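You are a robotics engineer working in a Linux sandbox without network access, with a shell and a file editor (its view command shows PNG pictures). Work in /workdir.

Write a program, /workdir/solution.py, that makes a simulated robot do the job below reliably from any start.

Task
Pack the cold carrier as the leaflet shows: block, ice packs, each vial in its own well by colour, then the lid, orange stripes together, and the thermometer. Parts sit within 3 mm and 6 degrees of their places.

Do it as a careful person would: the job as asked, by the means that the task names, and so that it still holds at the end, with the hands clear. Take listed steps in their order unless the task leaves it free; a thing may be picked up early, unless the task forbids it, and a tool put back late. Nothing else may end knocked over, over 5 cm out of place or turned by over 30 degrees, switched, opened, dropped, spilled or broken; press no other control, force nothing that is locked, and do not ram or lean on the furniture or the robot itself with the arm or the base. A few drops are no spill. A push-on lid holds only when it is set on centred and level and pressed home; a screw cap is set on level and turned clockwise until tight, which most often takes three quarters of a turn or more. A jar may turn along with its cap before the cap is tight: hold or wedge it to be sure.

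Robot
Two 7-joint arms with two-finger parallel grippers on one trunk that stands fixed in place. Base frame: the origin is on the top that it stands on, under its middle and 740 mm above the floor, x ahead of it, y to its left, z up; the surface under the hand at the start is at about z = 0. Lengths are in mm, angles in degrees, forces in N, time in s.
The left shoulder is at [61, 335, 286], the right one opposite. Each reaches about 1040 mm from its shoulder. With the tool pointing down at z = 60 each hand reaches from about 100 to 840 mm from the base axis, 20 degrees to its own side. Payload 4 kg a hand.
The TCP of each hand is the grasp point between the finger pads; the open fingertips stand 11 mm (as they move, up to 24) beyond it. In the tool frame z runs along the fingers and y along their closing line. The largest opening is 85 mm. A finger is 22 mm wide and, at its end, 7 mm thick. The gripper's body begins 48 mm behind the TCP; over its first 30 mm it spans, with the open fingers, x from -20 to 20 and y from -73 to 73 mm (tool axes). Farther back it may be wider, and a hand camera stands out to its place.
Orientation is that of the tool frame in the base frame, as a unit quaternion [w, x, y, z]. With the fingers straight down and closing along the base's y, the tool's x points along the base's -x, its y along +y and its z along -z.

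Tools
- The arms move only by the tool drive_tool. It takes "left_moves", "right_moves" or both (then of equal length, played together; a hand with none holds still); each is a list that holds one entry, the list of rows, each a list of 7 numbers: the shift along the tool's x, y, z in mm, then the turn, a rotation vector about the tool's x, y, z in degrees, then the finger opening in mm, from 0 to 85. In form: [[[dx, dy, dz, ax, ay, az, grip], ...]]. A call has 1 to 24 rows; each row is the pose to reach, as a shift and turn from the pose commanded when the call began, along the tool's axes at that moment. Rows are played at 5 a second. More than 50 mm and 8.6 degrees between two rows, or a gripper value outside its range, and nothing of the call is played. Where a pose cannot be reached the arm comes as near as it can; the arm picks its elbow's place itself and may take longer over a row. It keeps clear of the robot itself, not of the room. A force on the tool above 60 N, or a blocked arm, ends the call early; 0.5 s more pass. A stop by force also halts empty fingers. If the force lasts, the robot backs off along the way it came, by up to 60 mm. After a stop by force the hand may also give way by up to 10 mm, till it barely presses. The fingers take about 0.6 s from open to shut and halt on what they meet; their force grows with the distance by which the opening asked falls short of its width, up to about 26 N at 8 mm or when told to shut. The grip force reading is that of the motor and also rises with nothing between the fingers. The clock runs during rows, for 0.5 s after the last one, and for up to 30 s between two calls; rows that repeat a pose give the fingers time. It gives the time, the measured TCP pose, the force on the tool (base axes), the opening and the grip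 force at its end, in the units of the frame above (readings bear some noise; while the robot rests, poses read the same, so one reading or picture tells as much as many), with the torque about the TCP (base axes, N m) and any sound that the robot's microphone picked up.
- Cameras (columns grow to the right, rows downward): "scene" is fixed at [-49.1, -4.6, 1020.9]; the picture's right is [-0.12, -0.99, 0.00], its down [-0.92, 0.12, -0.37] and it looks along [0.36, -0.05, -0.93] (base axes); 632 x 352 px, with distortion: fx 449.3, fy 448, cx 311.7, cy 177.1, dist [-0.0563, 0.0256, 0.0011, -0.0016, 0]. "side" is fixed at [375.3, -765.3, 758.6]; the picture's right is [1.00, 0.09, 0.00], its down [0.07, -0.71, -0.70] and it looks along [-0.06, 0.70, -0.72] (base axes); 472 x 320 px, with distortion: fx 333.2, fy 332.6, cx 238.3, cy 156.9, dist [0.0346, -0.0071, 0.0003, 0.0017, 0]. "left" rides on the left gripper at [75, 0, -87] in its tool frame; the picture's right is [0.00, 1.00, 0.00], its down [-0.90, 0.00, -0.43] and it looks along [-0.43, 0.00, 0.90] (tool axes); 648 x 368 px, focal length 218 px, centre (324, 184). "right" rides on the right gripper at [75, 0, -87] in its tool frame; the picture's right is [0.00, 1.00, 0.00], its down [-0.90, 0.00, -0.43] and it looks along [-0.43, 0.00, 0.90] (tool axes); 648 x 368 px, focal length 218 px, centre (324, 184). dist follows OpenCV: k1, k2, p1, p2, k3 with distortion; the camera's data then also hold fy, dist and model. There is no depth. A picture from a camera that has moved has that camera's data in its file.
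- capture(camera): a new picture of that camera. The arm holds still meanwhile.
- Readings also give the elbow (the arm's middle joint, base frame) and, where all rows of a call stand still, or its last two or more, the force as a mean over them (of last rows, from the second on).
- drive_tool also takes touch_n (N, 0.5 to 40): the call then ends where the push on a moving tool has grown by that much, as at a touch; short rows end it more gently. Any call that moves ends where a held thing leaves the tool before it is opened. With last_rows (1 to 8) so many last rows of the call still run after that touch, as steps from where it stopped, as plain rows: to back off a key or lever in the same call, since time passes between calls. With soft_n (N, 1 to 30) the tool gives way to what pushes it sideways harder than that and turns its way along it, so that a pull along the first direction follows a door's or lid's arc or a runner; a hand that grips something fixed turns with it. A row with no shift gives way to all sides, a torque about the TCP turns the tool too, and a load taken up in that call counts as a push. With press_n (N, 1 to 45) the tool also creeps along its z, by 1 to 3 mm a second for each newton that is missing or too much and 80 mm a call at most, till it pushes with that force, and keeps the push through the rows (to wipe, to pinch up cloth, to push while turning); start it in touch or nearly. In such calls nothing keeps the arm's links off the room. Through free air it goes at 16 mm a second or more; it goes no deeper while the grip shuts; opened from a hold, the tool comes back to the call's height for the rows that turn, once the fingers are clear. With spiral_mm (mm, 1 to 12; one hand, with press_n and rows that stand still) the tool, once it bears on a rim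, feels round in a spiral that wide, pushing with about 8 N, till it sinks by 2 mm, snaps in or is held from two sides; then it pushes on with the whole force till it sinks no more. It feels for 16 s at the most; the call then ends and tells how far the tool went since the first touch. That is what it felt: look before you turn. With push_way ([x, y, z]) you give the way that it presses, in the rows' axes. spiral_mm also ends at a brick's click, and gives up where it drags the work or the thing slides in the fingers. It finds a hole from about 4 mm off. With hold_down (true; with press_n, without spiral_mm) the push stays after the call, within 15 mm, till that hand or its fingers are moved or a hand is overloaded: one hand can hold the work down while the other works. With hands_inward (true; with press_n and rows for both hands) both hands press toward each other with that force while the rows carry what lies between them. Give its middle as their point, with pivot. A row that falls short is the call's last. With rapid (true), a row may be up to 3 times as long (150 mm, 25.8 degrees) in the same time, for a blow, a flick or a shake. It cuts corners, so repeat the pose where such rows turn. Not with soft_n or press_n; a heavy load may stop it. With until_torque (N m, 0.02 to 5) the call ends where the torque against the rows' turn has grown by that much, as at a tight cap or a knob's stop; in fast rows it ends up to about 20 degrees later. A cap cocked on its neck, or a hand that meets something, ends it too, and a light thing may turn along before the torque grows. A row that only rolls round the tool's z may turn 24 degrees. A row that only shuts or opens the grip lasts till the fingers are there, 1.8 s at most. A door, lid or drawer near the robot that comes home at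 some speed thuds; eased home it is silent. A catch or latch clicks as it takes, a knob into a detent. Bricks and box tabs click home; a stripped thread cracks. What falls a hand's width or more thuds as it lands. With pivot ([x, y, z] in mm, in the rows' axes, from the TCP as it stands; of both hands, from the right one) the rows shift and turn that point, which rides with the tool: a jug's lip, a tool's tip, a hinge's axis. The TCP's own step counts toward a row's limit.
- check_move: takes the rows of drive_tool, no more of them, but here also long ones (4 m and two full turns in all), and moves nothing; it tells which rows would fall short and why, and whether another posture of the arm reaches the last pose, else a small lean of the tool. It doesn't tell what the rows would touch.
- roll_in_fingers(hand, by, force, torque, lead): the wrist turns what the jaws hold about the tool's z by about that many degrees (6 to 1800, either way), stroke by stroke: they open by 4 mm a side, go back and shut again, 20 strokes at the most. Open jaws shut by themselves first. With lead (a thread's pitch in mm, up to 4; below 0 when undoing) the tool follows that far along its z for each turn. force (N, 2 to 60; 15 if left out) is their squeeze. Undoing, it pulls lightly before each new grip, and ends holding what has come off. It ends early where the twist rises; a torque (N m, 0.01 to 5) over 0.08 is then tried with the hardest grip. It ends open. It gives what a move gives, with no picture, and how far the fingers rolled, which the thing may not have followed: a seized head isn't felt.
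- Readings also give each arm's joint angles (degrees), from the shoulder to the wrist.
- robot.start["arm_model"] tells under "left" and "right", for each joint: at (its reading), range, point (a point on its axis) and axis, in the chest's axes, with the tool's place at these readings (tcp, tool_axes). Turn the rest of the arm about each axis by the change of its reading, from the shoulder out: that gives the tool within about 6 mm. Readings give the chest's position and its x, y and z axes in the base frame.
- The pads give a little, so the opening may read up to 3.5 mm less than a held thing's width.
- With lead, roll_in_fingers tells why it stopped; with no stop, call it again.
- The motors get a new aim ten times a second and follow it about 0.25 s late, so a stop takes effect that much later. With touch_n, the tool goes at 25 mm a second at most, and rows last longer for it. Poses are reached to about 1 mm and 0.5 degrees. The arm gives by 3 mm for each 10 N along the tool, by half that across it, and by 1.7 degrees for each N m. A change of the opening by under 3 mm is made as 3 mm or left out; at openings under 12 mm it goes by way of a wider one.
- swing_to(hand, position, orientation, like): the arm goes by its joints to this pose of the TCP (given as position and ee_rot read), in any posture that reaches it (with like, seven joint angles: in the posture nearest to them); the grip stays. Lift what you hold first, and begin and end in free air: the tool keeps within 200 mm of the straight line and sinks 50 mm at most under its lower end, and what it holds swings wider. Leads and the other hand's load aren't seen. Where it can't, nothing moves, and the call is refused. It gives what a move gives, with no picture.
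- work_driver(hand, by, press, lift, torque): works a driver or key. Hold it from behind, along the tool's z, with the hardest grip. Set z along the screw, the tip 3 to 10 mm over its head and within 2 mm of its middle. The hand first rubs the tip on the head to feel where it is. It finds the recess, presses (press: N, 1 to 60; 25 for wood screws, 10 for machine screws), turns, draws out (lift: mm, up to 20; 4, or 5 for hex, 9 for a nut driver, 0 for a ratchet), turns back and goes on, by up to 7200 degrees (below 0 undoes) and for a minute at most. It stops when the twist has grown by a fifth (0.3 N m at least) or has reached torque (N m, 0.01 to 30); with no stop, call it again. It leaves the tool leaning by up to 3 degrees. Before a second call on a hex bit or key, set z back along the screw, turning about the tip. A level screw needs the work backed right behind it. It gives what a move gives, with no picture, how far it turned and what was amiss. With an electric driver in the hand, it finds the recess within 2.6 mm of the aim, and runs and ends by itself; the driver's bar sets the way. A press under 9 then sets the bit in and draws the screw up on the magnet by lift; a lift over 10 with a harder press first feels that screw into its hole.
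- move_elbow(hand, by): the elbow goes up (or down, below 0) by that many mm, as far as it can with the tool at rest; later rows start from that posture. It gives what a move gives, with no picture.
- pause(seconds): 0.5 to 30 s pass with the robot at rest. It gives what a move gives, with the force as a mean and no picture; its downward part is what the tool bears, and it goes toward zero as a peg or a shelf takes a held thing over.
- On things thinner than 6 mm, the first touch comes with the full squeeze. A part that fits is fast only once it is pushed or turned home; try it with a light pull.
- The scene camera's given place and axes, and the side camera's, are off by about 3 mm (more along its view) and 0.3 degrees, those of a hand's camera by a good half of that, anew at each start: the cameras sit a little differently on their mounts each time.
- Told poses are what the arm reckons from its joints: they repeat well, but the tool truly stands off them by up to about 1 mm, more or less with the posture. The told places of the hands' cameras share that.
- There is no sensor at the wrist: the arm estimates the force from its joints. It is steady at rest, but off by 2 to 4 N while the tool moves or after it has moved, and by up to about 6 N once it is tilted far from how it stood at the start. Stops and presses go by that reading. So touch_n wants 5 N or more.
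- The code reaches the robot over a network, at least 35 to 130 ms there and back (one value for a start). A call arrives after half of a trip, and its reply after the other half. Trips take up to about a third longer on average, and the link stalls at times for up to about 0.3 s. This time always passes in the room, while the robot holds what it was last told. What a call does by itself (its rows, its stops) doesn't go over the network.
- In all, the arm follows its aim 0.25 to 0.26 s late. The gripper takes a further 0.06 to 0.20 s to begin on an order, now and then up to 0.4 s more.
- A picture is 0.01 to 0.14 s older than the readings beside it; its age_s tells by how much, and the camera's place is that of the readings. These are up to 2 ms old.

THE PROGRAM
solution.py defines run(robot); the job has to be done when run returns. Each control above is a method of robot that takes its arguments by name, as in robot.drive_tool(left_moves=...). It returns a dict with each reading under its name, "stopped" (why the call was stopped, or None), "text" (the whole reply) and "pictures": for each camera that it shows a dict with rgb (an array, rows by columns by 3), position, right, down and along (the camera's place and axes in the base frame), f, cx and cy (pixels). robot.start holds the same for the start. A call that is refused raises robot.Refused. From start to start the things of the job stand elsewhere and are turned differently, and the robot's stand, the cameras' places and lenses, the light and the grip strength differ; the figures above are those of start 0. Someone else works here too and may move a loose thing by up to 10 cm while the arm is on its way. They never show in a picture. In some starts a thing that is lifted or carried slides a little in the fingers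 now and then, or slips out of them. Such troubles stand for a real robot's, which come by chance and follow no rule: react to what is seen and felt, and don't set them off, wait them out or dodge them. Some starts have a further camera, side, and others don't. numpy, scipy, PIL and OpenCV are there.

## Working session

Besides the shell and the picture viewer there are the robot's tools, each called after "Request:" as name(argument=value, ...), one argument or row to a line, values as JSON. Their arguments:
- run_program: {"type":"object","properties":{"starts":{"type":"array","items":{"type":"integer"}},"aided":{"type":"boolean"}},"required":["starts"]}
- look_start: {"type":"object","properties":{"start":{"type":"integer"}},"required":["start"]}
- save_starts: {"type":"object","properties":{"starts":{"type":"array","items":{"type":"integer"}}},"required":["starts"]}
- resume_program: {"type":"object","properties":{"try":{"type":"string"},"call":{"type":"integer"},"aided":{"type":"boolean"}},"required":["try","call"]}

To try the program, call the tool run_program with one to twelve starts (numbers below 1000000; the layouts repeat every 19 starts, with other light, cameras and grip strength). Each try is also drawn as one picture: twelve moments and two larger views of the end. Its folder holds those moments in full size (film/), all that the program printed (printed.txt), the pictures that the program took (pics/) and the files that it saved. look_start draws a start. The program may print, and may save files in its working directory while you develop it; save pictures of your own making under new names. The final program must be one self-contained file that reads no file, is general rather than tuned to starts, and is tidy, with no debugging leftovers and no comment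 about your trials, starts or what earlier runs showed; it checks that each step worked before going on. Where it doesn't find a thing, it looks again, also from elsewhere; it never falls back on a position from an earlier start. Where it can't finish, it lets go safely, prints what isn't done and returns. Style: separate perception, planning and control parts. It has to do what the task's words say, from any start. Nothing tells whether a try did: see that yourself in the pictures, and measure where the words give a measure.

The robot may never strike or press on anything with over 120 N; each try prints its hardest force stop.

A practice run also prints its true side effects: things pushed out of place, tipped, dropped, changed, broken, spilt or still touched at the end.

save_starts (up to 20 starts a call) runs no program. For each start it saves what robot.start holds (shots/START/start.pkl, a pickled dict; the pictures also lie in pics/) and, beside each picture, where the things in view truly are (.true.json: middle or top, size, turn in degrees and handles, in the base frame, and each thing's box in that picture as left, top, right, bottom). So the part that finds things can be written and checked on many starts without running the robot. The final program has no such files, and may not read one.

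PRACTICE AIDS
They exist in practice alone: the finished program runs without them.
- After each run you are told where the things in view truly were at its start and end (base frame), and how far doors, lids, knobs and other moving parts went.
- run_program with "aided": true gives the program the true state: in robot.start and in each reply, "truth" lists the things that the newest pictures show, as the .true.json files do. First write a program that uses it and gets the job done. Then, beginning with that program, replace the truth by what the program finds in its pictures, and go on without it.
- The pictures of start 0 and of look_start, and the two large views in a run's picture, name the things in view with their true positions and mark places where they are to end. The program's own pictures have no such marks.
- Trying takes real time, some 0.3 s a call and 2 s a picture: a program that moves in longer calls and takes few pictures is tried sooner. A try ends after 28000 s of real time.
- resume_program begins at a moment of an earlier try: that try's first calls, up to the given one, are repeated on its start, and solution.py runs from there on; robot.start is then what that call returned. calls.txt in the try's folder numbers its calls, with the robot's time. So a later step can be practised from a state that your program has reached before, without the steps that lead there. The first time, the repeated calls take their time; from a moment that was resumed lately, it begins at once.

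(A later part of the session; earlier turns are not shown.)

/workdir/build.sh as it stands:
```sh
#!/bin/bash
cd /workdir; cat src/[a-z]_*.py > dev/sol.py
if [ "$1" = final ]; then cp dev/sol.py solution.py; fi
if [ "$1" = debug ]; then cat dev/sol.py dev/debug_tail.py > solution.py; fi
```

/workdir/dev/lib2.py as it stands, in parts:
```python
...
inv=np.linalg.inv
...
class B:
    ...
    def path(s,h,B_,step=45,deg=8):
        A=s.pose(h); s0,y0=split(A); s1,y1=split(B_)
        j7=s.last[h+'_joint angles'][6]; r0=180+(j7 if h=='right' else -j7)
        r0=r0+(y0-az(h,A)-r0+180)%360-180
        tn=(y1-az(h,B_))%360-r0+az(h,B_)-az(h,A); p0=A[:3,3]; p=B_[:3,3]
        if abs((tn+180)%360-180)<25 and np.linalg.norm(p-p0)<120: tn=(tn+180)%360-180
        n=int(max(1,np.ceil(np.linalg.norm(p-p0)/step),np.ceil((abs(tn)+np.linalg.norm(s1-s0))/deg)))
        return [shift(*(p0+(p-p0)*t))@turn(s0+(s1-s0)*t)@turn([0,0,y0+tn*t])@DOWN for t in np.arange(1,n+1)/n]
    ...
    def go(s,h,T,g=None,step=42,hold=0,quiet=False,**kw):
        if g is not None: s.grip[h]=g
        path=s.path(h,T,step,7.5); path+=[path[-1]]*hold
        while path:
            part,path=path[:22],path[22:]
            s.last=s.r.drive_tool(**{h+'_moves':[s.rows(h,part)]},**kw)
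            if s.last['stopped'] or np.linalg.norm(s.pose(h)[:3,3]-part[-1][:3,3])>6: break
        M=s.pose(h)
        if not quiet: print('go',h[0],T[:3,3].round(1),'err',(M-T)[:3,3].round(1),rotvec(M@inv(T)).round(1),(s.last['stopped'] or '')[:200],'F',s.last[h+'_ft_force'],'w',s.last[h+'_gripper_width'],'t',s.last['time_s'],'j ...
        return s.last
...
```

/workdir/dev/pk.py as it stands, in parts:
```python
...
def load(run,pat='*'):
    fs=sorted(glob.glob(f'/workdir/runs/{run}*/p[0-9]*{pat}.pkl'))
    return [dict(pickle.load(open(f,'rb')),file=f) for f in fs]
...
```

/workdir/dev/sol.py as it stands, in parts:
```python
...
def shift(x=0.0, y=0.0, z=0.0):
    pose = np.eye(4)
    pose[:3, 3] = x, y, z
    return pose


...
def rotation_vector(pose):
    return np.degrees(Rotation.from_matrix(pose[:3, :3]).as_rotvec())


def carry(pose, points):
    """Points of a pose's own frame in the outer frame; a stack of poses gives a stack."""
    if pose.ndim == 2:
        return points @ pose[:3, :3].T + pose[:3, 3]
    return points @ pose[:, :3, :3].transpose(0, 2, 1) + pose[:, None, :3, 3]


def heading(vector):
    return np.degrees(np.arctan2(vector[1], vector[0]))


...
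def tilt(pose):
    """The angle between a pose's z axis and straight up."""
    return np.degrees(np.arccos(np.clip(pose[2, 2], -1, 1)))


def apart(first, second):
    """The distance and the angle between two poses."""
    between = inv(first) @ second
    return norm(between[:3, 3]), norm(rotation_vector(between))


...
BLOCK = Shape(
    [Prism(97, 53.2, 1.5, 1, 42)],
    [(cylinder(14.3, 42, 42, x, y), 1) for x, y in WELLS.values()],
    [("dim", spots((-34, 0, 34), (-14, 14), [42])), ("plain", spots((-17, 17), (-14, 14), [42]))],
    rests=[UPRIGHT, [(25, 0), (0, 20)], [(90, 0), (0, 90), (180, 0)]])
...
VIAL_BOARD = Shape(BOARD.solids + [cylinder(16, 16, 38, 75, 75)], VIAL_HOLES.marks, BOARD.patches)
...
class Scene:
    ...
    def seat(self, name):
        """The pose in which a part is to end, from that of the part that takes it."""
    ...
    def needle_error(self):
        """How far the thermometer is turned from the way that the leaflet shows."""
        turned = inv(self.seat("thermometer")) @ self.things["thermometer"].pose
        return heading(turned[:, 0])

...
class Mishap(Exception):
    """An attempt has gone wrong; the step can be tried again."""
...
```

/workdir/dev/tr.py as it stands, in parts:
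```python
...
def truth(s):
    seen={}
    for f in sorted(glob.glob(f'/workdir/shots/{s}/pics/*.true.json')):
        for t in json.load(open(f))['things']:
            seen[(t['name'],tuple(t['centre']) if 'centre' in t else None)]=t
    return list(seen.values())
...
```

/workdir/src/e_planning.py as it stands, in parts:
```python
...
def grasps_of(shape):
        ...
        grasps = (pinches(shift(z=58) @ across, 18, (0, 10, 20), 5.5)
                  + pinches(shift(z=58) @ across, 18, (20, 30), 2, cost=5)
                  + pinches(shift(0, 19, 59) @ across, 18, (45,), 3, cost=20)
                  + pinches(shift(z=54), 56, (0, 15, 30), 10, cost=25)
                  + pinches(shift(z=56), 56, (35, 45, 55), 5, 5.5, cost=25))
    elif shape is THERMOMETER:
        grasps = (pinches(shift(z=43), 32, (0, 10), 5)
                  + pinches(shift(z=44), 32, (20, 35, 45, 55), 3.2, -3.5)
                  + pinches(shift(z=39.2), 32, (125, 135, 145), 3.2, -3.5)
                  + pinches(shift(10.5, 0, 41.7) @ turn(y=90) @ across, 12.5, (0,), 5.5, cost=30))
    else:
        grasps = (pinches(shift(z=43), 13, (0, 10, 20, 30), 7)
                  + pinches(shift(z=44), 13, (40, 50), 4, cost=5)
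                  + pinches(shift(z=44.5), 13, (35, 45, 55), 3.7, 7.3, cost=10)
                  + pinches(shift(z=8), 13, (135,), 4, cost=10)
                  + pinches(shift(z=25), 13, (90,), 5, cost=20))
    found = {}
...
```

```bash
cd /workdir && cat src/f_control.py src/g_job.py
```

```text
# ======================================================================================
# Control
# ======================================================================================


class Mishap(Exception):
    """An attempt has gone wrong; the step can be tried again."""


class Unfinished(Exception):
    """The job can't be finished."""


class Arm:
    """One arm with its gripper and its camera, driven in the base frame."""

    def __init__(self, robot, hand):
        self.robot, self.hand = robot, hand
        self.reading = robot.start
        self.bias = np.zeros(3)  # of the position that is read, against that of the camera
        self.lens = np.eye(4)    # the camera's true pose in its told frame
        self.aim = self.pose     # the pose that the present command stands for
        self.order = 85          # the opening that is asked for
        self.load = None         # the thing in the fingers, with its pose in the tool's frame
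        self.grasp = None

    @property
    def pose(self):
        w, x, y, z = self.reading[f"{self.hand}_ee_rot"]
        pose = shift(*(self.reading[f"{self.hand}_position"] - self.bias))
        pose[:3, :3] = Rotation.from_quat([x, y, z, w]).as_matrix()
        return pose

    @property
    def width(self):
        return self.reading[f"{self.hand}_gripper_width"]

    @property
    def opening(self):
        return self.grasp.width if self.load else self.order

    def _rows(self, poses):
        steps = inv(self.aim) @ np.array(poses)
        return {f"{self.hand}_moves": [[[*step[:3, 3].tolist(), *rotation_vector(step).tolist(),
                                         float(self.order)] for step in steps]]}

    def _drive(self, poses, **options):
        """Plays one call; tells whether the tool has come to its last pose."""
        try:
            self.reading = self.robot.drive_tool(**self._rows(poses), **options)
        except self.robot.Refused as refusal:
            raise Mishap(f"a move was refused: {refusal}") from refusal
        distance, angle = apart(self.pose, poses[-1])
        arrived = not self.reading["stopped"] and distance < 6 and angle < 4 and "press_n" not in options
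        miss = inv(poses[-1]) @ self.pose
        self.aim = (poses[-1] @ shift(*0.5 * miss[:3, 3]) @ turn(*0.4 * rotation_vector(miss))
                    if arrived else self.pose)
        if self.load and abs(self.width - self.grasp.width) > 5:
            raise Mishap(f"the {self.load.name} has slipped")
        return arrived

    def can_follow(self, path):
        rows = path[::-1][::len(path) // 24 + 1][::-1]
        try:
            return "fall short" not in self.robot.check_move(**self._rows(rows))["text"]
        except self.robot.Refused:
            return False

    def follow(self, path):
        path = path + path[-1:]
        for first in range(0, len(path), 23):
            if not self._drive(path[first:first + 23]):
                raise Mishap(f"the {self.hand} arm was stopped on its way")

    def rise(self, height):
        self.follow(glide(self.aim, raised(self.aim, height), spacing=20))

    def settle(self, pose):
        """Brings the tool onto a nearby pose as exactly as it goes."""
        for _ in range(3):
            distance, angle = apart(self.pose, pose)
            if distance < 0.45 and angle < 0.35:
                break
            self.follow(glide(self.aim, pose))

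    def lower(self, pose, force):
        """Sinks to a pose unless it touches something first; gives the height that is left."""
        path = glide(self.aim, pose, spacing=max(3.0, apart(self.aim, pose)[0] / 22))
        self._drive(path + path[-1:], touch_n=force)
        return self.pose[2, 3] - pose[2, 3]

    def press(self, force, **options):
        """Pushes straight down."""
        self._drive([self.aim] * 6, press_n=force, push_way=(-self.aim[2, :3]).tolist(), **options)

    def grip(self, opening):
        self.order = opening
        self._drive([self.aim])

    def take_picture(self):
        """A picture, the camera's told pose and the tool's pose."""
        picture = self.robot.capture(camera=self.hand)["pictures"][self.hand]
        told = shift(*picture["position"])
        axes = np.column_stack([picture["right"], picture["down"], picture["along"]])
        told[:3, :3] = Rotation.from_matrix(axes).as_matrix()
        tool = told @ inv(CAMERA_MOUNT)
        self.bias += 0.3 * (self.pose - tool)[:3, 3]
        return picture, told, tool

    def look(self):
        picture, told, tool = self.take_picture()
        return View(picture, told @ self.lens, self.width), tool


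SURVEY = {"right": ((480, -40), (300, -40), (300, -260), (480, -260), (480, -480), (300, -480)),
          "left": ((480, 480), (480, 300), (480, 120), (300, 120), (300, 300), (300, 480))}
ATTEMPTS = 9


class Packer:
    """Carries out the leaflet's steps, looking before and after each."""

    def __init__(self, robot):
        self.arms = {hand: Arm(robot, hand) for hand in SHOULDERS}
        self.scene = Scene()
        self.planner = Planner(self.scene)

    def pack(self):
        self.first_survey()
        attempts = collections.Counter()
        while self.undone():
            thing = self.scene.things[self.undone()[0]]
            attempts[thing] += 1
            if attempts[thing] > ATTEMPTS:
                raise Unfinished(f"the {thing.name} won't go in")
            try:
                self.carry_out(thing)
            except Mishap as mishap:
                print(f"Trying again: {mishap}.")
                self.recover()

    def undone(self):
        if self.scene.things["base"].pose is None:
            return list(STEPS)
        return [name for name in STEPS if not self.scene.is_done(name)]

    # Moving about

    def move(self, arm, goal):
        routes = self.planner.routes(arm.hand, arm.aim, goal, arm.opening, arm.load)
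        for path in itertools.islice(routes, 4):
            if len(path) < 4 or arm.can_follow(path):
                return arm.follow(path)
        self.planner.failures.append((arm.hand, goal))
        raise Mishap(f"the {arm.hand} hand has no way to {goal[:3, 3].round()}")

    def park(self, arm):
        if max(apart(arm.aim, parking(arm.hand))) > 10:
            self.move(arm, parking(arm.hand))

    def use(self, hand):
        """The arm of that hand, with the other one out of its way."""
        for arm in self.arms.values():
            if arm.hand != hand:
                self.park(arm)
        return self.arms[hand]

    # Looking

    def first_survey(self):
        """Calibrates the hand cameras on the open fingers and finds everything on the table."""
        views = []
        for hand, points in SURVEY.items():
            arm, shots = self.use(hand), []
            for point in points:
                self.move(arm, tool_pose((*point, 300)))
                shots.append(arm.take_picture())
            arm.lens = calibrate([picture for picture, _, _ in shots])
            views += [View(picture, told @ arm.lens, 85) for picture, told, _ in shots]
        self.scene.find_missing(views)

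    def look_from(self, arm, poses):
        """The views, each with the tool's pose, from those of the poses that can be reached."""
        seen = []
        for pose in poses:
            if next(self.planner.routes(arm.hand, arm.aim, pose, arm.opening, arm.load), None):
                self.move(arm, pose)
                seen.append(arm.look())
        if not seen:
            raise Mishap("there is no place to look from")
        return seen

    def look_over(self, points, distance):
        """Views of points on the table, each by the nearer hand."""
        views = []
        side = np.median([point[1] for point in points])
        split = 0 if np.ptp([point[1] for point in points]) > 300 else np.copysign(1e4, -side)
        for hand, own in (("right", lambda y: y <= split), ("left", lambda y: y > split)):
            poses = [self.planner.viewpoint(hand, point, distance) for point in points if own(point[1])]
            poses = [pose for pose in poses if pose is not None]
            if poses:
                arm = self.use(hand)
                arm.order = 85
                views += [view for view, _ in self.look_from(arm, poses)]
        return views

    def seek(self, thing):
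        """Looks for a lost thing round its last place, then all over the table."""
        rounds = [(spots((300, 480), range(-480, 481, 192), [0]), 300, TABLE),
                  (spots((200, 360, 520), range(-480, 481, 160), [0]), 190, TABLE)]
        if thing.last_place is not None:
            ring = thing.last_place * [1, 1, 0] + [(-55, -70, 0), (55, -70, 0), (55, 70, 0), (-55, 70, 0)]
            rounds.insert(0, (ring, 190, around(thing.last_place, 170)))
        for points, distance, area in rounds:
            views = self.look_over(sorted(points, key=lambda point: point[1]), distance)
            hints = [self.scene.seat(thing.name)] if thing.name in STEPS else []
            if self.scene.find(thing, views, area, hints):
                self.scene.review(views, thing)
                return
        raise Unfinished(f"the {thing.name} is not to be found")

    def inspect(self, arm, thing, pose, distance):
        """Measures a thing from two viewpoints that lie the distance back from a tool pose."""
        hover = self.planner.in_the_clear(arm.hand, pose @ shift(z=-distance), arm.opening)
        if hover is None:
            self.planner.failures.append((arm.hand, pose))
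            raise Mishap(f"there is no room to look at the {thing.name}")
        sides = self.planner.beside(arm.hand, hover, 70, arm.opening)[:1]
        views = [view for view, _ in self.look_from(arm, sides + [hover])]
        if not self.scene.find(thing, views, around(thing.middle, 115), [thing.pose]):
            if thing.doubtful:
                thing.refuted.append(thing.middle)
            self.scene.lose(thing)
            raise Mishap(f"the {thing.name} is not where it was")
        self.scene.review(views, thing)

    # The steps

    def targets(self, thing):
        """The poses in which a part counts as seated, each with how much less it is wanted."""
        seat = self.scene.seat(thing.name)
        return [(seat @ turned, 60 * (thing.turn_known and index > 0))
                for index, turned in enumerate(symmetries(thing.shape))]

    def plan(self, thing, hands):
        """The best transfer, and whether it ends in the seat rather than at a stop on the way."""
        tools = {hand: self.arms[hand].aim for hand in hands}
        if self.scene.is_seated(thing.name):
            return next(self.planner.transfers(tools, thing, self.targets(thing)[:1]), None), True
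        direct = next(self.planner.transfers(tools, thing, self.targets(thing)), None)
        if direct and direct.cost < 260:
            return direct, True
        detour = next(self.planner.detours(tools, thing, self.targets(thing)), None)
        return (direct, True) if direct and not (detour and detour.cost < direct.cost + 80) else (detour, False)

    def carry_out(self, thing):
        for needed in (self.scene.things["base"], thing):
            if needed.pose is None:
                self.seek(needed)
        transfer, direct = self.plan(thing, self.arms)
        for _ in range(4):
            if transfer is None:
                raise Unfinished(f"the {thing.name} can't be taken where it is")
            arm, viewed = self.use(transfer.hand), transfer.pick
            arm.order = transfer.opening
            if thing.doubtful:
                self.inspect(arm, thing, tool_pose(thing.middle, heading(viewed[:, 0]) + 180), 140)
            self.inspect(arm, thing, viewed, 70)
            if self.scene.is_done(thing.name):
                return
            transfer, direct = self.plan(thing, [arm.hand])
            if transfer is None:
                transfer, direct = self.plan(thing, self.arms)
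            elif apart(transfer.pick, viewed)[0] < 25 and apart(transfer.pick, viewed)[1] < 50:
                break
        else:
            raise Mishap(f"the {thing.name} doesn't stay where it is seen")
        in_its_hole = self.scene.is_seated(thing.name)
        self.pick(arm, thing, transfer)
        if in_its_hole:
            arm.follow(next(path for path in (glide(arm.aim, transfer.place, way) for way in (False, True))
                            if can_pass(arm.hand, path)))
            arm.settle(transfer.place)
            self.let_go(arm, transfer.release)
        elif direct:
            self.insert(arm, thing)
        else:
            return self.set_down(arm, transfer)
        self.verify(arm, thing)

    def pick(self, arm, thing, transfer):
        arm.order = transfer.opening
        above = self.planner.in_the_clear(arm.hand, raised(transfer.pick, 25), arm.opening)
        self.planner.failures.append((arm.hand, transfer.pick))
        if above is None:
            raise Mishap(f"there is no room over the {thing.name}")
        self.move(arm, above)
        arm.settle(above)
        short = arm.lower(transfer.pick, 9)
        if short > 3:
            raise Mishap(f"the fingers met something on the way to the {thing.name}")
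        if arm.reading["stopped"]:
            arm.follow([raised(transfer.pick, max(short, 0) + 1)])
        else:
            arm.settle(transfer.pick)
        arm.grip(0)
        if abs(arm.width - transfer.grasp.width) > 4:
            arm.grip(transfer.opening)
            raise Mishap(f"the fingers didn't close on the {thing.name}")
        self.planner.failures.pop()
        off = (inv(arm.pose) @ transfer.pick)[:3, 3] * [1, 0, 1]
        arm.load = Thing(thing.name, thing.shape, shift(*off) @ inv(transfer.grasp.pose))
        arm.grasp = transfer.grasp
        self.scene.lose(thing)

    def placing(self, arm, targets):
        """The best way to bring the thing in the fingers to one of the targets."""
        grasp = Grasp(inv(arm.load.pose), arm.grasp.width, 0)
        thing = self.scene.things[arm.load.name]
        transfer = next(self.planner.transfers({arm.hand: arm.aim}, thing, targets, [grasp]), None)
        if transfer is None:
            raise Mishap(f"the {thing.name} can't be put in the way it is held")
        return transfer

    def line_up(self, arm, thing):
        """Measures the load and the carrier from over the seat; gives the transfer that is left."""
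        step, height = STEPS[thing.name], 25
        spread = 55 + 2 * np.abs(carry(arm.load.pose, thing.shape.skin)[:, 1]).max()
        for _ in range(4):
            place = self.placing(arm, self.targets(thing)).place
            hover = self.planner.in_the_clear(arm.hand, raised(place, step.depth + height), arm.opening, arm.load)
            if hover is None:
                raise Mishap("there is no room over the carrier")
            sides = self.planner.beside(arm.hand, hover, spread, arm.opening, arm.load)
            seen = self.look_from(arm, sides[:2] + [hover])
            held = measure_load(arm.load, [view.from_tool(tool) for view, tool in seen[-2:]], arm.width)
            if held is None:
                raise Mishap(f"the {thing.name} hangs in the fingers in an unknown way")
            arm.load.pose = held
            views = [view.past(Thing(thing.name, thing.shape, tool @ held)) for view, tool in seen]
            if not self.scene.follow_carrier(views):
                height += 70
                continue
            if step.support == "block":
                self.scene.refine_block(views)
            transfer = self.placing(arm, self.targets(thing))
            if height == 25 and apart(transfer.place, place)[0] < 20:
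                return transfer
            height = 25
        raise Mishap("the carrier is not to be seen")

    def insert(self, arm, thing):
        depth = STEPS[thing.name].depth
        for _ in range(3):
            transfer = self.line_up(arm, thing)
            place = transfer.place
            self.move(arm, self.planner.in_the_clear(arm.hand, raised(place, depth + 20), arm.opening, arm.load))
            if arm.lower(raised(place, depth + 5), 9) < 3:
                arm.settle(raised(place, depth + 5))
                arm.lower(raised(place, -6), 7)
            if arm.pose[2, 3] - place[2, 3] > 2:
                arm.press(12, spiral_mm=4)
            if thing.shape is LID:
                arm.press(22)
            if arm.pose[2, 3] - place[2, 3] < 5:
                return self.let_go(arm, transfer.release)
            arm.rise(depth + 30 + place[2, 3] - arm.pose[2, 3])
        raise Mishap(f"the {thing.name} doesn't find its hole")

    def set_down(self, arm, transfer):
        above = self.planner.in_the_clear(arm.hand, raised(transfer.place, 30), arm.opening, arm.load)
        self.move(arm, above)
        arm.lower(raised(transfer.place, -8), 6)
        self.let_go(arm, transfer.release)

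    def let_go(self, arm, opening):
        load, arm.load = arm.load, None
        self.scene.things[load.name].pose = arm.pose @ load.pose
        arm.grip(opening)
        arm.rise(50)

    def verify(self, arm, thing):
        """Looks whether a part has stayed where it was let go."""
        arm.order = 60
        hover = self.planner.in_the_clear(arm.hand, raised(arm.aim, 20), arm.opening)
        sides = self.planner.beside(arm.hand, hover, 70, arm.opening)[:1]
        views = [view for view, _ in self.look_from(arm, [hover] + sides)]
        if thing.shape is not LID:
            self.scene.follow_carrier(views)
        if not (self.scene.find(thing, views, None, [thing.pose]) and self.scene.is_seated(thing.name)
                or self.scene.find(thing, views, around(thing.middle, 115), [thing.pose])):
            self.scene.lose(thing)

    # Mishaps

    def recover(self):
        """Brings the hands into a safe state: empty, and clear of everything."""
        for arm in self.arms.values():
            if arm.load and arm.width < 2:
                self.scene.things[arm.load.name].last_place = carry(arm.pose @ arm.load.pose, arm.load.shape.middle)
                arm.load = None
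            if arm.pose[2, 3] < 200:
                arm.rise(60)
            if arm.load:
                arm.grasp = Grasp(arm.grasp.pose, arm.width, 0)
                thing = self.scene.things[arm.load.name]
                rests = self.planner.rests(thing, arm.pose[:3, 3])
                self.set_down(arm, self.placing(
                    arm, [(rest @ turned, 0) for rest in rests for turned in symmetries(thing.shape)]))

    def leave(self):
        for arm in self.arms.values():
            self.park(arm)


def run(robot):
    packer = Packer(robot)
    try:
        packer.pack()
        print("The carrier is packed.")
    except (Mishap, Unfinished) as trouble:
        print(f"Stopped: {trouble}. Not done: {', '.join(packer.undone())}.")
    packer.leave()
```

```bash
cd /workdir && cat dev/s3.py dev/p1.py dev/cache.py dev/tv.py dev/data.py
```

```text
import sys; sys.path.insert(0,'/workdir/dev')
from cache import *
def tkey(name,D,m):
    if 'board' in name: ks=['vb','ib']
    elif 'ice' in name: ks=['ice0','ice1']
    else: ks=[{'leaflet':'leaf','thermometer':'th'}.get(name,name.split()[0])]
    return min(ks,key=lambda q:norm(m[:2]-D[q]['centre'][:2]))
def err(th,pose,D):
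    m=carry(pose,th.shape.middle)
    if th.shape is LEAFLET: m=carry(pose,np.array([0,0,0.]))+[97,0,0]
    k=tkey(th.name,D,m); return norm((m-D[k]['centre'])[:2 if th.shape.reach>150 else 3]),k
if __name__=='__main__':
  idx=eval(sys.argv[1])
  for s in map(int,sys.argv[2:]):
    V,D=gv(s,idx); S=Scene(); out=[]; t0=time.time()
    for th in S.missing():
        t=time.time(); ok=S.find(th,V,TABLE)
        R=[(sc,err(th,p,D)[0]) for sc,p in S.rated]; tr=max([sc for sc,e in R if e<6] or [0]); fa=max([sc for sc,e in R if e>=12] or [0])
        if ok and th.shape is BOARD: S._tell_boards_apart(V)
        e,k=err(th,th.pose,D) if ok else (99,'')
        a=wrap(heading(th.pose[:,0])-D[k]['yaw']) if ok else 0
        bad=e>4 or (ok and k!='leaf' and abs(tilt(th.pose)-D[k]['tilt'])>8) or (k in('base','lid') and abs(a)>5)
        bz=''
        out.append(bz+'%s%s %.0f/%.0f%s(%.0fs)'%('**' if bad else '',k or th.name,tr*100,fa*100,' e%.0f t%.0f'%(e,tilt(th.pose)) if bad and ok else '',time.time()-t))
    vb=[t for t in S.known() if t.shape is VIAL_BOARD]
    print(s,'%.0fs'%(time.time()-t0),'VB',vb and (err(vb[0],vb[0].pose,D)[1],round(wrap(heading(vb[0].pose[:,0])-D['vb']['yaw']))),' '.join(out),flush=True)
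    pickle.dump({n:(t.pose,t.shape is VIAL_BOARD) for n,t in S.things.items()},open('/workdir/view/scene%d.pkl'%s,'wb'))
import sys; sys.path.insert(0,'/workdir/dev')
from s3 import *
class R: pass
def load_scene(s):
    f='/workdir/view/scene%d.pkl'%s
    S=Scene()
    for n,(p,vb) in pickle.load(open(f,'rb')).items():
        S.things[n].pose=p
        if vb: S.things[n].shape=VIAL_BOARD; S.holes+=[carry(p,h.middle) for h,_ in VIAL_BOARD.marks]
        if 'ice' in n: S.holes+=list(carry(p,spots([0],(-20,20),[0])))
    return S
def desc(T): return '(%d,%d,%d l%d y%d)'%(*T[:3,3],np.degrees(np.arccos(-T[2,2])),heading(-T[:,0]))
if __name__=='__main__':
  for s in map(int,sys.argv[1:]):
    S=load_scene(s); P=Packer.__new__(Packer); P.scene=S; P.planner=Planner(S); P.arms={}
    for h in SHOULDERS: a=R(); a.aim=parking(h); P.arms[h]=a
    out=[]
    for n in STEPS:
        th=S.things[n]
        for k in range(3):
            t=time.time(); tr,direct=P.plan(th,P.arms)
            if tr is None: out.append('**%s NONE'%n); break
            pose=th.pose; th.pose=None; L=Thing(n,th.shape,inv(tr.grasp.pose))
            hov=P.planner.in_the_clear(tr.hand,raised(tr.place,STEPS[n].depth+25),tr.grasp.width,L)
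            r=None if hov is None else next(P.planner.routes(tr.hand,tr.pick,hov,tr.grasp.width,L),None)
            th.pose=pose; h2=P.planner.in_the_clear(tr.hand,tr.pick@shift(z=-70),tr.opening)
            r2=None if h2 is None else next(P.planner.routes(tr.hand,P.arms[tr.hand].aim,h2,tr.opening),None)
            th.pose=tr.place@inv(tr.grasp.pose)
            odd=tr.cost>45 or not r or not r2 or not direct or time.time()-t>2
            if odd: out.append('%s%s %s c%d %s>%s o%d/%d %s %.0fs'%('' if r and r2 else '**',n,tr.hand[0],tr.cost,desc(tr.pick),desc(tr.place),tr.opening,tr.release,r and (len(r),int(max(q[2,3] for q in r))),time.time()-t))
            if hov is not None: P.arms[tr.hand].aim=hov
            if direct: break
        th.pose=S.seat(n)
    print(s,s%19,'\n      '.join(out),flush=True)
import sys; sys.path.insert(0,'/workdir/dev')
from tv import *
def cams(s):
    f='/workdir/view/cam%d.pkl'%s
    P,D=get(s)
    if not os.path.exists(f): pickle.dump([v.camera for v in views(P)],open(f,'wb'))
    return P,D,pickle.load(open(f,'rb'))
def gv(s,idx=None):
    P,D,C=cams(s); V=[]
    for k,(p,c) in enumerate(zip(P,C)):
        if idx is None or k in idx:
            v=View(p,c,p['read'][p['hand']+'_gripper_width']); v.name=p['file'].split('/')[-1][1:-4]; v.hand=p['hand']; V.append(v)
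    return V,D
import sys; sys.path.insert(0,'/workdir/dev')
from data import *
from sol import *
import sol, time
import fcal3, fcal
def told(p):
    T=np.eye(4); T[:3,0]=p['right']; T[:3,1]=p['down']; T[:3,2]=p['along']; T[:3,3]=p['position']
    U,_,V=np.linalg.svd(T[:3,:3]); T[:3,:3]=U@V; return T
def views(P):
    cal={}
    for h in('left','right'):
        E=[fcal.one(p,np.array([11.45,42.87,44.25,49.5,-26.13]),1)[0] for p in P if p['hand']==h and p['read'][h+'_gripper_width']>84][:5]
        if not E: continue
        e=np.median(E,0); cal[h]=shift(*(CAMERA_MOUNT[:3,:3].T@e[:3]))@turn(*e[3:6])
    V=[]
    for p in P:
        v=View(p,told(p)@cal[p['hand']],p['read'][p['hand']+'_gripper_width']); v.name=p['file'].split('/')[-1][1:-4]; v.hand=p['hand']; V.append(v)
    return V
SHAPES=dict(base=BASE,block=BLOCK,lid=LID,th=THERMOMETER,vb=BOARD,ib=BOARD,ice0=ICE_PACK,ice1=ICE_PACK,**VIALS)
def true_things(D):
    out={}
    for k,sh in SHAPES.items():
        t=D[k]; h={'vb':38}.get(k,t['size'][2])
        out[k]=Thing(k,sh,shift(*t['centre'])@turn(z=t['yaw'])@turn(x=t['tilt'])@shift(z=-h/2))
    return out
def draw(v,thing,others=(),im=None,s=1,o=(0,0),col=(0,255,0),sp=2.0):
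    ol=Outline.of(thing.shape,sp); pts,_,uv,al,ln=(a[0] for a in ol.project(v,thing.pose[None]))
    use=(ln>0)&~ol.hidden(v,thing.pose,pts,others)
    for q in uv[use]: 
        x,y=np.round((q-o+.5)*s-.5).astype(int)
        if 0<=y<im.shape[0]-1 and 0<=x<im.shape[1]-1: im[y:y+1+(s>3),x:x+1+(s>3)]=col
def crop(v,thing,others=(),size=400,gain=1.0,sp=2.0,extra=()):
    c=carry(inv(v.camera),thing.middle); uv=v.pixels(c); r=int(thing.shape.reach*1.25*v.focal/c[2])+4
    o=np.round(uv-r).astype(int); im=cv2.getRectSubPix(np.clip(v.rgb[:,:,::-1]*gain,0,255).astype('u1'),(2*r+1,2*r+1),tuple(map(float,o+r)))
    s=size/(2*r+1); im=cv2.resize(im,(size,size),interpolation=cv2.INTER_CUBIC)
    if sp: draw(v,thing,others,im,s,o,sp=sp)
    for t in extra: draw(v,t,others,im,s,o,(0,0,255),sp=sp)
    return im
LEVEL=(20,20,.3,.1,.1,20); FREE=(20,20,20,20,20,20)
import sys; sys.path.insert(0,'/workdir/dev')
from pk import *
from tr import truth as shot_truth
import os
COL=['black','blue','green','red','white','yellow']
def get(s):
    d=glob.glob('/workdir/runs/0*_start%d/truth.pkl'%s)[0]; T=pickle.load(open(d,'rb')); P=load(os.path.dirname(d).split('/')[-1])
    D={}; v=[t for t in T if t['name']=='frozen vial']; assert len(v)==6
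    for c,t in zip(COL,v): D[c]=t
    for k,t in enumerate(t for t in T if t['name']=='ice pack'): D['ice%d'%k]=t
    for k,n in dict(base='cold carrier base',block='cold block',lid='cold carrier lid',th='dial thermometer',vb='vial board',ib='ice pack board',leaf='cold carrier leaflet').items():
        D[k]=[t for t in T if t['name']==n][0]
    return P,D
```

```bash
cd /workdir && export OMP_NUM_THREADS=1 OPENBLAS_NUM_THREADS=1 && sed -i 's/pinches(shift(z=39.2), 32, (125, 135, 145), 3.2, -3.5)/pinches(shift(z=39.2), 32, (125, 135, 145), 3.2, 3.5)/' src/e_planning.py && ./build.sh && (python3 dev/s3.py "range(2,14)" 59 60 61 62 63 64 65 66 67 68 > /tmp/a.txt & python3 dev/s3.py "range(2,14)" 69 70 71 72 73 74 75 76 77 > /tmp/b.txt; wait); cat /tmp/a.txt /tmp/b.txt
```

```text
59 23s VB ('vb', 0) base 64/40(1s) leaf 74/33(1s) lid 70/11(1s) ib 69/0(2s) vb 68/39(2s) block 63/36(3s) ice1 68/0(2s) ice0 66/0(1s) green 62/0(1s) red 60/0(1s) yellow 55/0(0s) black 61/18(1s) blue 62/7(1s) th 49/26(1s) white 39/30(5s)
60 21s VB ('vb', 0) base 58/27(1s) leaf 63/35(1s) lid 71/10(1s) ib 65/0(2s) vb 63/30(2s) block 60/31(2s) ice1 67/0(2s) ice0 66/0(2s) green 56/0(1s) red 56/0(1s) yellow 38/12(3s) black 56/20(1s) blue 57/4(1s) th 54/18(1s) white 49/22(1s)
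61 20s VB ('vb', 0) base 61/31(1s) leaf 71/39(1s) lid 71/19(2s) ib 62/0(2s) vb 54/21(2s) block 65/34(3s) ice1 62/0(2s) ice0 56/14(2s) green 61/0(0s) red 57/0(1s) yellow 48/0(0s) black 60/18(1s) blue 61/6(1s) **th 53/19 e4 t9(1s) white 50/41(1s)
62 19s VB ('vb', 0) base 65/43(1s) leaf 74/42(1s) lid 71/11(1s) ib 68/0(2s) vb 67/30(2s) block 61/37(2s) ice1 70/0(2s) ice0 67/0(2s) green 64/0(0s) red 64/0(1s) yellow 60/0(0s) black 63/13(1s) blue 65/6(1s) th 50/19(1s) white 58/23(1s)
63 27s VB ('vb', 0) base 65/39(1s) leaf 64/36(1s) lid 67/12(1s) vb 70/40(2s) ib 69/49(2s) block 64/34(3s) ice1 67/0(2s) ice0 66/0(2s) green 59/0(1s) red 59/0(0s) yellow 41/0(0s) black 61/4(1s) blue 59/5(1s) th 42/31(8s) white 55/23(1s)
64 19s VB ('vb', 0) base 63/39(1s) leaf 67/37(1s) lid 72/11(1s) vb 70/33(2s) ib 69/31(2s) block 57/30(3s) ice1 68/0(2s) ice0 67/0(2s) green 53/0(0s) red 57/0(0s) yellow 49/0(0s) black 55/18(1s) blue 61/7(1s) th 47/21(1s) white 45/24(1s)
65 19s VB ('vb', 0) base 63/37(1s) leaf 74/41(1s) lid 71/0(1s) ib 70/33(2s) vb 64/36(2s) block 64/32(3s) ice1 69/0(1s) ice0 66/0(1s) green 54/0(0s) red 62/0(1s) yellow 54/0(0s) black 65/22(1s) blue 65/5(1s) th 50/27(1s) white 58/28(1s)
66 20s VB ('vb', 0) base 60/29(1s) leaf 62/30(1s) lid 74/23(1s) ib 63/24(2s) vb 55/26(2s) block 65/34(3s) ice1 60/0(2s) ice0 57/15(2s) green 55/0(1s) red 52/0(1s) yellow 53/0(0s) black 59/9(1s) blue 58/5(1s) th 45/19(1s) white 41/26(1s)
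67 24s VB ('vb', 0) base 60/36(1s) leaf 70/40(1s) lid 74/21(1s) ib 69/33(2s) vb 63/29(2s) block 63/35(3s) ice1 65/0(2s) ice0 64/0(1s) green 50/0(0s) red 58/0(1s) yellow 49/0(1s) black 59/15(1s) blue 61/6(1s) th 42/31(6s) white 53/26(1s)
68 30s VB ('vb', 0) base 62/36(1s) leaf 65/35(1s) lid 75/22(1s) ib 66/0(2s) vb 66/30(2s) block 63/33(2s) ice1 68/0(2s) ice0 64/0(2s) green 54/0(0s) red 59/0(1s) yellow 57/0(1s) black 59/20(1s) blue 60/8(1s) **th 32/34 e1047 t90(7s) white 38/27(5s)
69 24s VB ('vb', 0) base 63/39(1s) leaf 66/41(1s) lid 72/10(1s) ib 69/0(2s) vb 63/0(2s) block 63/36(3s) ice1 68/0(2s) ice0 65/0(1s) green 52/0(0s) red 57/0(1s) yellow 57/0(1s) black 59/22(1s) blue 62/7(1s) th 38/27(6s) white 53/25(1s)
70 24s VB ('vb', 0) base 61/31(1s) leaf 69/39(1s) lid 74/11(2s) vb 68/39(2s) ib 67/39(2s) block 56/30(2s) ice1 69/0(2s) ice0 67/0(1s) green 55/0(0s) red 60/0(1s) yellow 52/0(0s) black 60/20(1s) blue 61/5(1s) th 40/29(7s) white 51/21(1s)
71 20s VB ('vb', 0) base 60/32(1s) leaf 67/36(1s) lid 76/17(2s) vb 59/27(2s) ib 55/25(2s) block 58/33(3s) ice1 61/0(2s) ice0 59/0(1s) green 56/0(1s) red 52/0(0s) yellow 51/0(0s) black 56/9(1s) blue 56/6(1s) th 49/15(1s) white 50/28(1s)
72 19s VB ('vb', 0) base 65/37(1s) leaf 70/37(1s) lid 75/20(2s) vb 73/36(2s) ib 71/43(2s) block 63/34(2s) ice1 71/0(2s) ice0 68/0(2s) green 60/0(1s) red 59/0(1s) yellow 58/0(0s) black 63/20(1s) blue 60/39(1s) th 45/24(1s) white 56/24(1s)
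73 20s VB ('vb', 0) base 65/39(1s) leaf 75/43(1s) lid 69/10(2s) vb 70/0(2s) ib 68/33(2s) block 62/34(3s) ice1 66/0(2s) ice0 62/0(2s) green 61/0(1s) red 63/0(1s) yellow 51/0(0s) black 64/16(1s) blue 63/4(1s) th 53/16(1s) white 55/25(1s)
74 23s VB ('vb', 0) base 58/29(1s) leaf 77/30(1s) lid 79/21(2s) ib 66/25(2s) vb 62/26(2s) block 67/40(2s) ice1 62/0(2s) ice0 59/0(2s) green 57/0(1s) red 60/0(1s) yellow 39/9(3s) black 62/9(1s) blue 61/5(1s) th 51/16(1s) white 48/26(1s)
75 19s VB ('vb', 0) base 60/31(1s) leaf 71/36(1s) lid 70/18(2s) ib 66/30(2s) vb 58/30(2s) block 64/33(3s) ice1 66/0(1s) ice0 62/0(1s) green 61/0(1s) red 56/0(1s) yellow 54/0(1s) black 58/19(1s) blue 60/8(1s) th 50/22(1s) white 55/22(1s)
76 24s VB ('vb', 0) base 65/40(1s) leaf 74/41(1s) lid 76/11(2s) ib 71/26(2s) vb 60/30(2s) block 65/33(2s) ice1 71/0(2s) ice0 70/0(2s) green 40/8(3s) red 61/0(0s) yellow 38/8(3s) black 64/6(1s) blue 62/39(1s) th 47/19(1s) white 44/22(1s)
77 18s VB ('vb', 0) base 61/33(1s) leaf 64/40(1s) lid 69/20(2s) vb 65/32(2s) ib 64/29(2s) block 63/36(2s) ice0 62/0(1s) ice1 58/0(1s) green 59/0(1s) red 56/0(1s) yellow 53/0(0s) black 59/19(1s) blue 60/8(1s) th 47/26(1s) white 55/22(1s)
```

```bash
cd /workdir && export OMP_NUM_THREADS=1 OPENBLAS_NUM_THREADS=1 && (python3 dev/p1.py 59 60 61 62 63 64 65 66 67 68 > /tmp/a.txt 2>&1 & python3 dev/p1.py 69 70 71 72 73 74 75 76 77 > /tmp/b.txt 2>&1; wait); cat /tmp/a.txt /tmp/b.txt
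```

```text
59 2 white vial l c165 (192,-103,26 l44 y9)>(450,188,93 l45 y-106) o35/27 (46, 164) 1s
      thermometer r c277 (385,-289,25 l44 y71)>(421,-61,41 l45 y-44) o54/46 (46, 146) 1s
      thermometer r c135 (395,-35,44 l35 y-45)>(485,213,136 l55 y-61) o54/46 (20, 196) 0s
60 3 thermometer r c270 (539,-521,24 l54 y-93)>(419,-260,44 l35 y180) o54/46 (28, 149) 1s
      thermometer l c131 (385,-260,44 l35 y-180)>(374,-10,135 l54 y-83) o54/46 (27, 195) 0s
61 4 **red vial l c34 (233,-302,63 l0 y100)>(326,-61,99 l0 y131) o35/27 (12, 170) 0s
62 5 
63 6 
64 7 
65 8 
66 9 first ice pack l c48 (209,158,79 l9 y179)>(142,-97,90 l9 y135) o40/32 (13, 171) 0s
      white vial l c83 (144,-344,59 l19 y-157)>(207,-10,97 l19 y-164) o35/27 (14, 168) 0s
      thermometer r c298 (486,-320,23 l55 y-79)>(340,-259,43 l35 y90) o54/46 (36, 148) 1s
      thermometer r c142 (340,-223,41 l45 y-90)>(191,20,136 l45 y165) o54/46 (31, 196) 0s
67 10 lid l c67 (499,451,116 l9 y-178)>(370,194,141 l9 y-6) o38/30 (34, 226) 0s
      thermometer r c188 (577,-87,45 l15 y-85)>(387,-47,59 l0 y-135) o34/26 (16, 164) 1s
      thermometer r c127 (375,-35,44 l34 y-45)>(441,209,136 l55 y-51) o54/46 (18, 196) 0s
68 11 thermometer l c198 (562,595,24 l35 y179)>(320,-106,136 l55 y-22) o54/46 (52, 216) 0s
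69 12 lid l c64 (529,439,115 l10 y176)>(426,189,140 l9 y-3) o38/30 (37, 225) 0s
      thermometer r c60 (519,-171,44 l44 y-63)>(371,158,137 l0 y-123) o54/46 (19, 197) 0s
70 13 yellow vial r c51 (182,-434,58 l20 y141)>(371,-47,97 l19 y-96) o35/27 (27, 168) 0s
71 14 first ice pack l c61 (214,357,82 l19 y179)>(207,82,93 l20 y-170) o40/32 (13, 174) 0s
      second ice pack l c64 (214,457,82 l20 y-179)>(185,216,93 l20 y-170) o40/32 (12, 174) 0s
72 15 
73 16 thermometer r c305 (564,-445,24 l44 y-98)>(401,-260,41 l44 y180) o54/46 (27, 146) 1s
      thermometer l c134 (365,-260,44 l34 y-180)>(447,-23,136 l54 y-64) o54/46 (33, 196) 0s
74 17 
75 18 thermometer l c268 (590,-156,23 l54 y-164)>(419,-60,44 l35 y-134) o54/46 (23, 149) 1s
      thermometer l c129 (395,-84,44 l35 y-135)>(284,142,135 l55 y139) o54/46 (26, 195) 0s
76 0 
77 1 
```

```bash
cd /workdir && ls runs/ runs/010_start69 runs/010_start69/pics | head -90; head -20 runs/010_start69/calls.txt; cat runs/010_start69/pics/$(ls runs/010_start69/pics | grep json | tail -1); python3 -c "
import pickle;T=pickle.load(open('runs/010_start69/truth.pkl','rb'));print(T[0]);print(len(T))"; df -h /workdir | tail -1
```

```text
runs/:
002_start12
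003_start0
006_start0
007_start0
008_start0
009_start59
009_start60
009_start61
009_start62
009_start63
009_start64
009_start65
009_start66
009_start67
009_start68
010_start69
010_start70
010_start71
010_start72
010_start73
010_start74
010_start75
010_start76
010_start77

runs/010_start69:
calls.txt
film
film.png
p000_start.pkl
p001_start.pkl
p002_hi.pkl
p003_hi.pkl
p004_hi.pkl
p005_hi.pkl
p006_hi.pkl
p007_hi.pkl
p008_hi.pkl
p009_hi.pkl
p010_hi.pkl
p011_hi.pkl
p012_hi.pkl
p013_hi.pkl
p014_lo.pkl
p015_lo.pkl
p016_lo.pkl
p017_lo.pkl
p018_lo.pkl
p019_lo.pkl
p020_th.pkl
p021_th.pkl
p022_vial.pkl
p023_vial.pkl
p024_vial.pkl
p025_vial.pkl
pics
printed.txt
solution.py
truth.pkl

runs/010_start69/pics:
000_left.json
000_left.png
000_right.json
000_right.png
000_scene.json
000_scene.png
000_side.json
000_side.png
007_right.json
007_right.png
009_right.json
009_right.png
012_right.json
012_right.png
014_right.json
014_right.png
016_right.json
016_right.png
019_right.json
019_right.png
021_left.json
021_left.png
023_left.json
023_left.png
026_left.json
026_left.png
028_left.json
028_left.png
1 5.0 s drive_tool
2 6.2 s drive_tool
3 11.3 s drive_tool
4 12.5 s drive_tool
5 12.6 s capture
6 14.4 s drive_tool
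7 14.5 s capture
8 16.6 s drive_tool
9 16.7 s capture
10 18.5 s drive_tool
11 18.6 s capture
12 20.7 s drive_tool
13 20.8 s capture
14 22.6 s drive_tool
15 22.7 s capture
16 24.1 s drive_tool
17 24.2 s capture
18 26.0 s drive_tool
19 26.1 s capture
20 27.9 s drive_tool
{"position": [372.2, -32.9, 208.1], "right": [-0.003, -1.0, 0.004], "down": [-0.9036, 0.0044, 0.4284], "along": [-0.4284, -0.0024, -0.9036], "f": 218.3, "cx": 324.0, "cy": 184.0, "age_s": 0.032}{'name': 'cold carrier base', 'centre': [428.0, 188.0, 26.0], 'size': [196.0, 116.0, 52.0], 'yaw': 177.0, 'tilt': 0, 'foot_top_z': [0.0, 52.0]}
17
/dev/vda        252G  2.3G   79G   3% /
```

```bash
cd /workdir && cat > dev/debug_tail.py <<'EOF'


# ---------------------------------------------------------------- debugging (not in the final file)
import pickle as _pk, time as _time, traceback as _tb
_G = dict(n=0, t=0.0, truth=[], rec=[], log=None, cap=None, cpu=0.0)
_CLS = {"base": "cold carrier base", "block": "cold block", "lid": "cold carrier lid", "thermometer": "dial thermometer"}


def _log(*a):
    print(*a, file=_G["log"], flush=True)


def _d(T):
    return '(%.1f,%.1f,%.1f l%.0f y%.0f)' % (*T[:3, 3], np.degrees(np.arccos(np.clip(-T[2, 2], -1, 1))), heading(-T[:, 0]))


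def _vs_truth(name, shape, pose):
    m = carry(pose, shape.middle)
    s = '[%.1f,%.1f,%.1f t%.1f y%.1f]' % (*m, tilt(pose), heading(pose[:, 0]))
    cls = _CLS.get(name, "frozen vial" if "vial" in name else "ice pack" if "ice" in name else None)
    c = [t for t in _G["truth"] if t["name"] == cls and "centre" in t]
    if c:
        t = min(c, key=lambda t: norm(m - t["centre"]))
        e = m - t["centre"]
        s += ' err(%.1f,%.1f,%.1f) true t%s y%s' % (*e, t.get("tilt"), t.get("yaw"))
    return s


class _Spy:
    def __init__(self, robot):
        self.robot, self.start, self.Refused = robot, robot.start, robot.Refused

    def __getattr__(self, name):
        f = getattr(self.robot, name)

        def call(**k):
            _G["n"] += 1
            try:
                r = f(**k)
            except self.Refused as e:
                _log('  #%d %s REFUSED %s' % (_G["n"], name, str(e)[:200]))
                raise
            if r.get("truth") is not None:
                _G["truth"] = r["truth"]
            if name == "capture":
                _G["cap"] = (_G["n"], k["camera"])
            elif name == "check_move":
                if "fall short" in r["text"]:
                    _log('  #%d check: %s' % (_G["n"], r["text"][:260].replace("\n", " ")))
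            else:
                h = k.get("hand") or ("left" if "left_moves" in k else "right")
                rows = k.get(h + "_moves", [[[0] * 7]])[0]
                w, x, y, z = r[h + "_ee_rot"]
                T = shift(*r[h + "_position"]); T[:3, :3] = Rotation.from_quat([x, y, z, w]).as_matrix()
                opts = {a: b for a, b in k.items() if "moves" not in a and a != "push_way"}
                known = ("time_s", "stopped", "text", "pictures", "truth", "chest")
                extra = {a: b for a, b in r.items() if not a.startswith(("left_", "right_") + known)}
                _G["t"] = r["time_s"]
                _log('  #%d %.0fs %s%s n%d %s g%.0f w%.1f F%s j%s %s%s%s' % (
                    _G["n"], r["time_s"], h[0], '' if name == 'drive_tool' else ' ' + name, len(rows), _d(T), rows[-1][6], r[h + "_gripper_width"],
                    np.round(r[h + "_ft_force"]).astype(int).tolist(), np.round(r[h + "_joint angles"]).astype(int).tolist(),
                    opts or '', ' STOP ' + str(r["stopped"])[:200] if r["stopped"] else '', ' ' + str(extra)[:300] if extra else ''))
            return r
        return call


def _wrap(cls, name, after=None, before=None):
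    f = getattr(cls, name)

    def g(*a, **k):
        memo = before(*a, **k) if before else None
        r = f(*a, **k)
        if after:
            after(r, memo, *a, **k)
        return r
    setattr(cls, name, g)


def _desc(views):
    return [dict(cap=v.cap, camera=v.camera, opening=v.opening_, distance=v.distance, load=getattr(v, "load_", None)) for v in views]


def _state(scene):
    return {n: (None if t.pose is None else t.pose.copy(), t.shape is VIAL_BOARD, t.turn_known, t.doubtful, list(t.refuted)) for n, t in scene.things.items()}


def _view_init(r, memo, self, picture, camera, opening):
    self.cap, self.opening_ = picture.get("cap"), opening


def _past(r, memo, self, load):
    r.load_ = (load.name, load.pose)


def _pic(r, memo, self):
    r[0]["cap"] = _G["cap"]


def _find_before(self, thing, views, area, hints=()):
    _G["rec"].append(dict(kind="find", n=_G["n"], name=thing.name, state=_state(self), views=_desc(views), area=area, hints=list(hints), truth=_G["truth"]))
    _G["rated"] = []
    return _time.process_time()


def _rate(r, memo, self, thing, guess, views, judged):
    _G.setdefault("rated", []).append(r)


def _find(r, memo, self, thing, views, area, hints=()):
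    R = sorted(_G["rated"], key=lambda p: -p[0])
    best = R[0]
    other = max([s for s, p in R if norm(carry(p, thing.shape.middle) - carry(best[1], thing.shape.middle)) > 5] or [0])
    hint = _G["rated"][0][0] if hints else 0
    _log('find[%d] %s %s %.2f/%.2f hint %.2f %s %s%s %.1fs' % (
        len(_G["rec"]) - 1, thing.name, 'ok' if r else 'NOT FOUND', best[0], other, hint, _vs_truth(thing.name, thing.shape, thing.pose if r else best[1]),
        'DOUBT ' if r and thing.doubtful else '', 'needle %.1f' % self.needle_error() if r and thing.turn_known else '', _time.process_time() - memo))


def _block(r, memo, self, views):
    _log('block', _vs_truth("block", BLOCK, self.things["block"].pose), 'vs seat %.2f %.2f' % apart(self.things["block"].pose, self.seat("block")))


_measure_load = measure_load


def measure_load(load, views, opening):
    _G["rec"].append(dict(kind="load", n=_G["n"], name=load.name, pose=load.pose, views=_desc(views), opening=opening, truth=_G["truth"], tool=_G["tool"]))
    t = _time.process_time()
    pose = _measure_load(load, views, opening)
    sc = measure_load.scores if hasattr(measure_load, "scores") else ((0,), (0,))
    if pose is None:
        _log('load[%d] NOT SEEN %.2f %.2f' % (len(_G["rec"]) - 1, sc[0][0], sc[1][0]))
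    else:
        _log('load[%d] kept %.2f slid %.2f foot moved %s turn %s %s %.1fs' % (len(_G["rec"]) - 1, sc[0][0], sc[1][0], np.round(pose[:3, 3] - load.pose[:3, 3], 1),
             np.round(rotation_vector(pose @ inv(load.pose)), 1), _vs_truth(load.name, load.shape, _G["tool"] @ pose), _time.process_time() - t))
    return pose


def _look(r, memo, self):
    _G["tool"] = r[1]


def _say(label):
    def before(self, *a, **k):
        _log('== %s %s' % (label, ' '.join(x.name if isinstance(x, Thing) else x.hand if isinstance(x, Arm) else
             'c%.0f pick%s place%s o%d/%d' % (x.cost, _d(x.pick), _d(x.place), x.opening, x.release) if isinstance(x, Transfer) else '' for x in a)))
    return before


def _lined(r, memo, self, *a):
    _log('   place', _d(r.place))


def _mishap_init(self, *a):
    Exception.__init__(self, *a)
    _log('!! MISHAP', *a)


_run = run


def run(robot):
    _G["log"] = open("log.txt", "w")
    _G["truth"] = robot.start.get("truth") or []
    _wrap(View, "__init__", _view_init); _wrap(View, "past", _past); _wrap(Arm, "take_picture", _pic); _wrap(Arm, "look", _look)
    _wrap(Scene, "find", _find, _find_before); _wrap(Scene, "rate", _rate); _wrap(Scene, "refine_block", _block)
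    for n in ("carry_out", "pick", "insert", "set_down", "let_go", "verify", "recover", "seek", "inspect", "leave"):
        _wrap(Packer, n, None, _say(n))
    _wrap(Packer, "line_up", _lined)
    Mishap.__init__ = _mishap_init
    try:
        _run(_Spy(robot))
    except BaseException:
        _log(_tb.format_exc())
        print(_tb.format_exc()[-600:])
    finally:
        _pk.dump(_G["rec"], open("rec.pkl", "wb"))
        print("calls", _G["n"], "time", _G["t"], "cpu %.0f" % _time.process_time())
EOF
./build.sh debug && python3 -c "import solution" && echo ok
```

```text
ok
```

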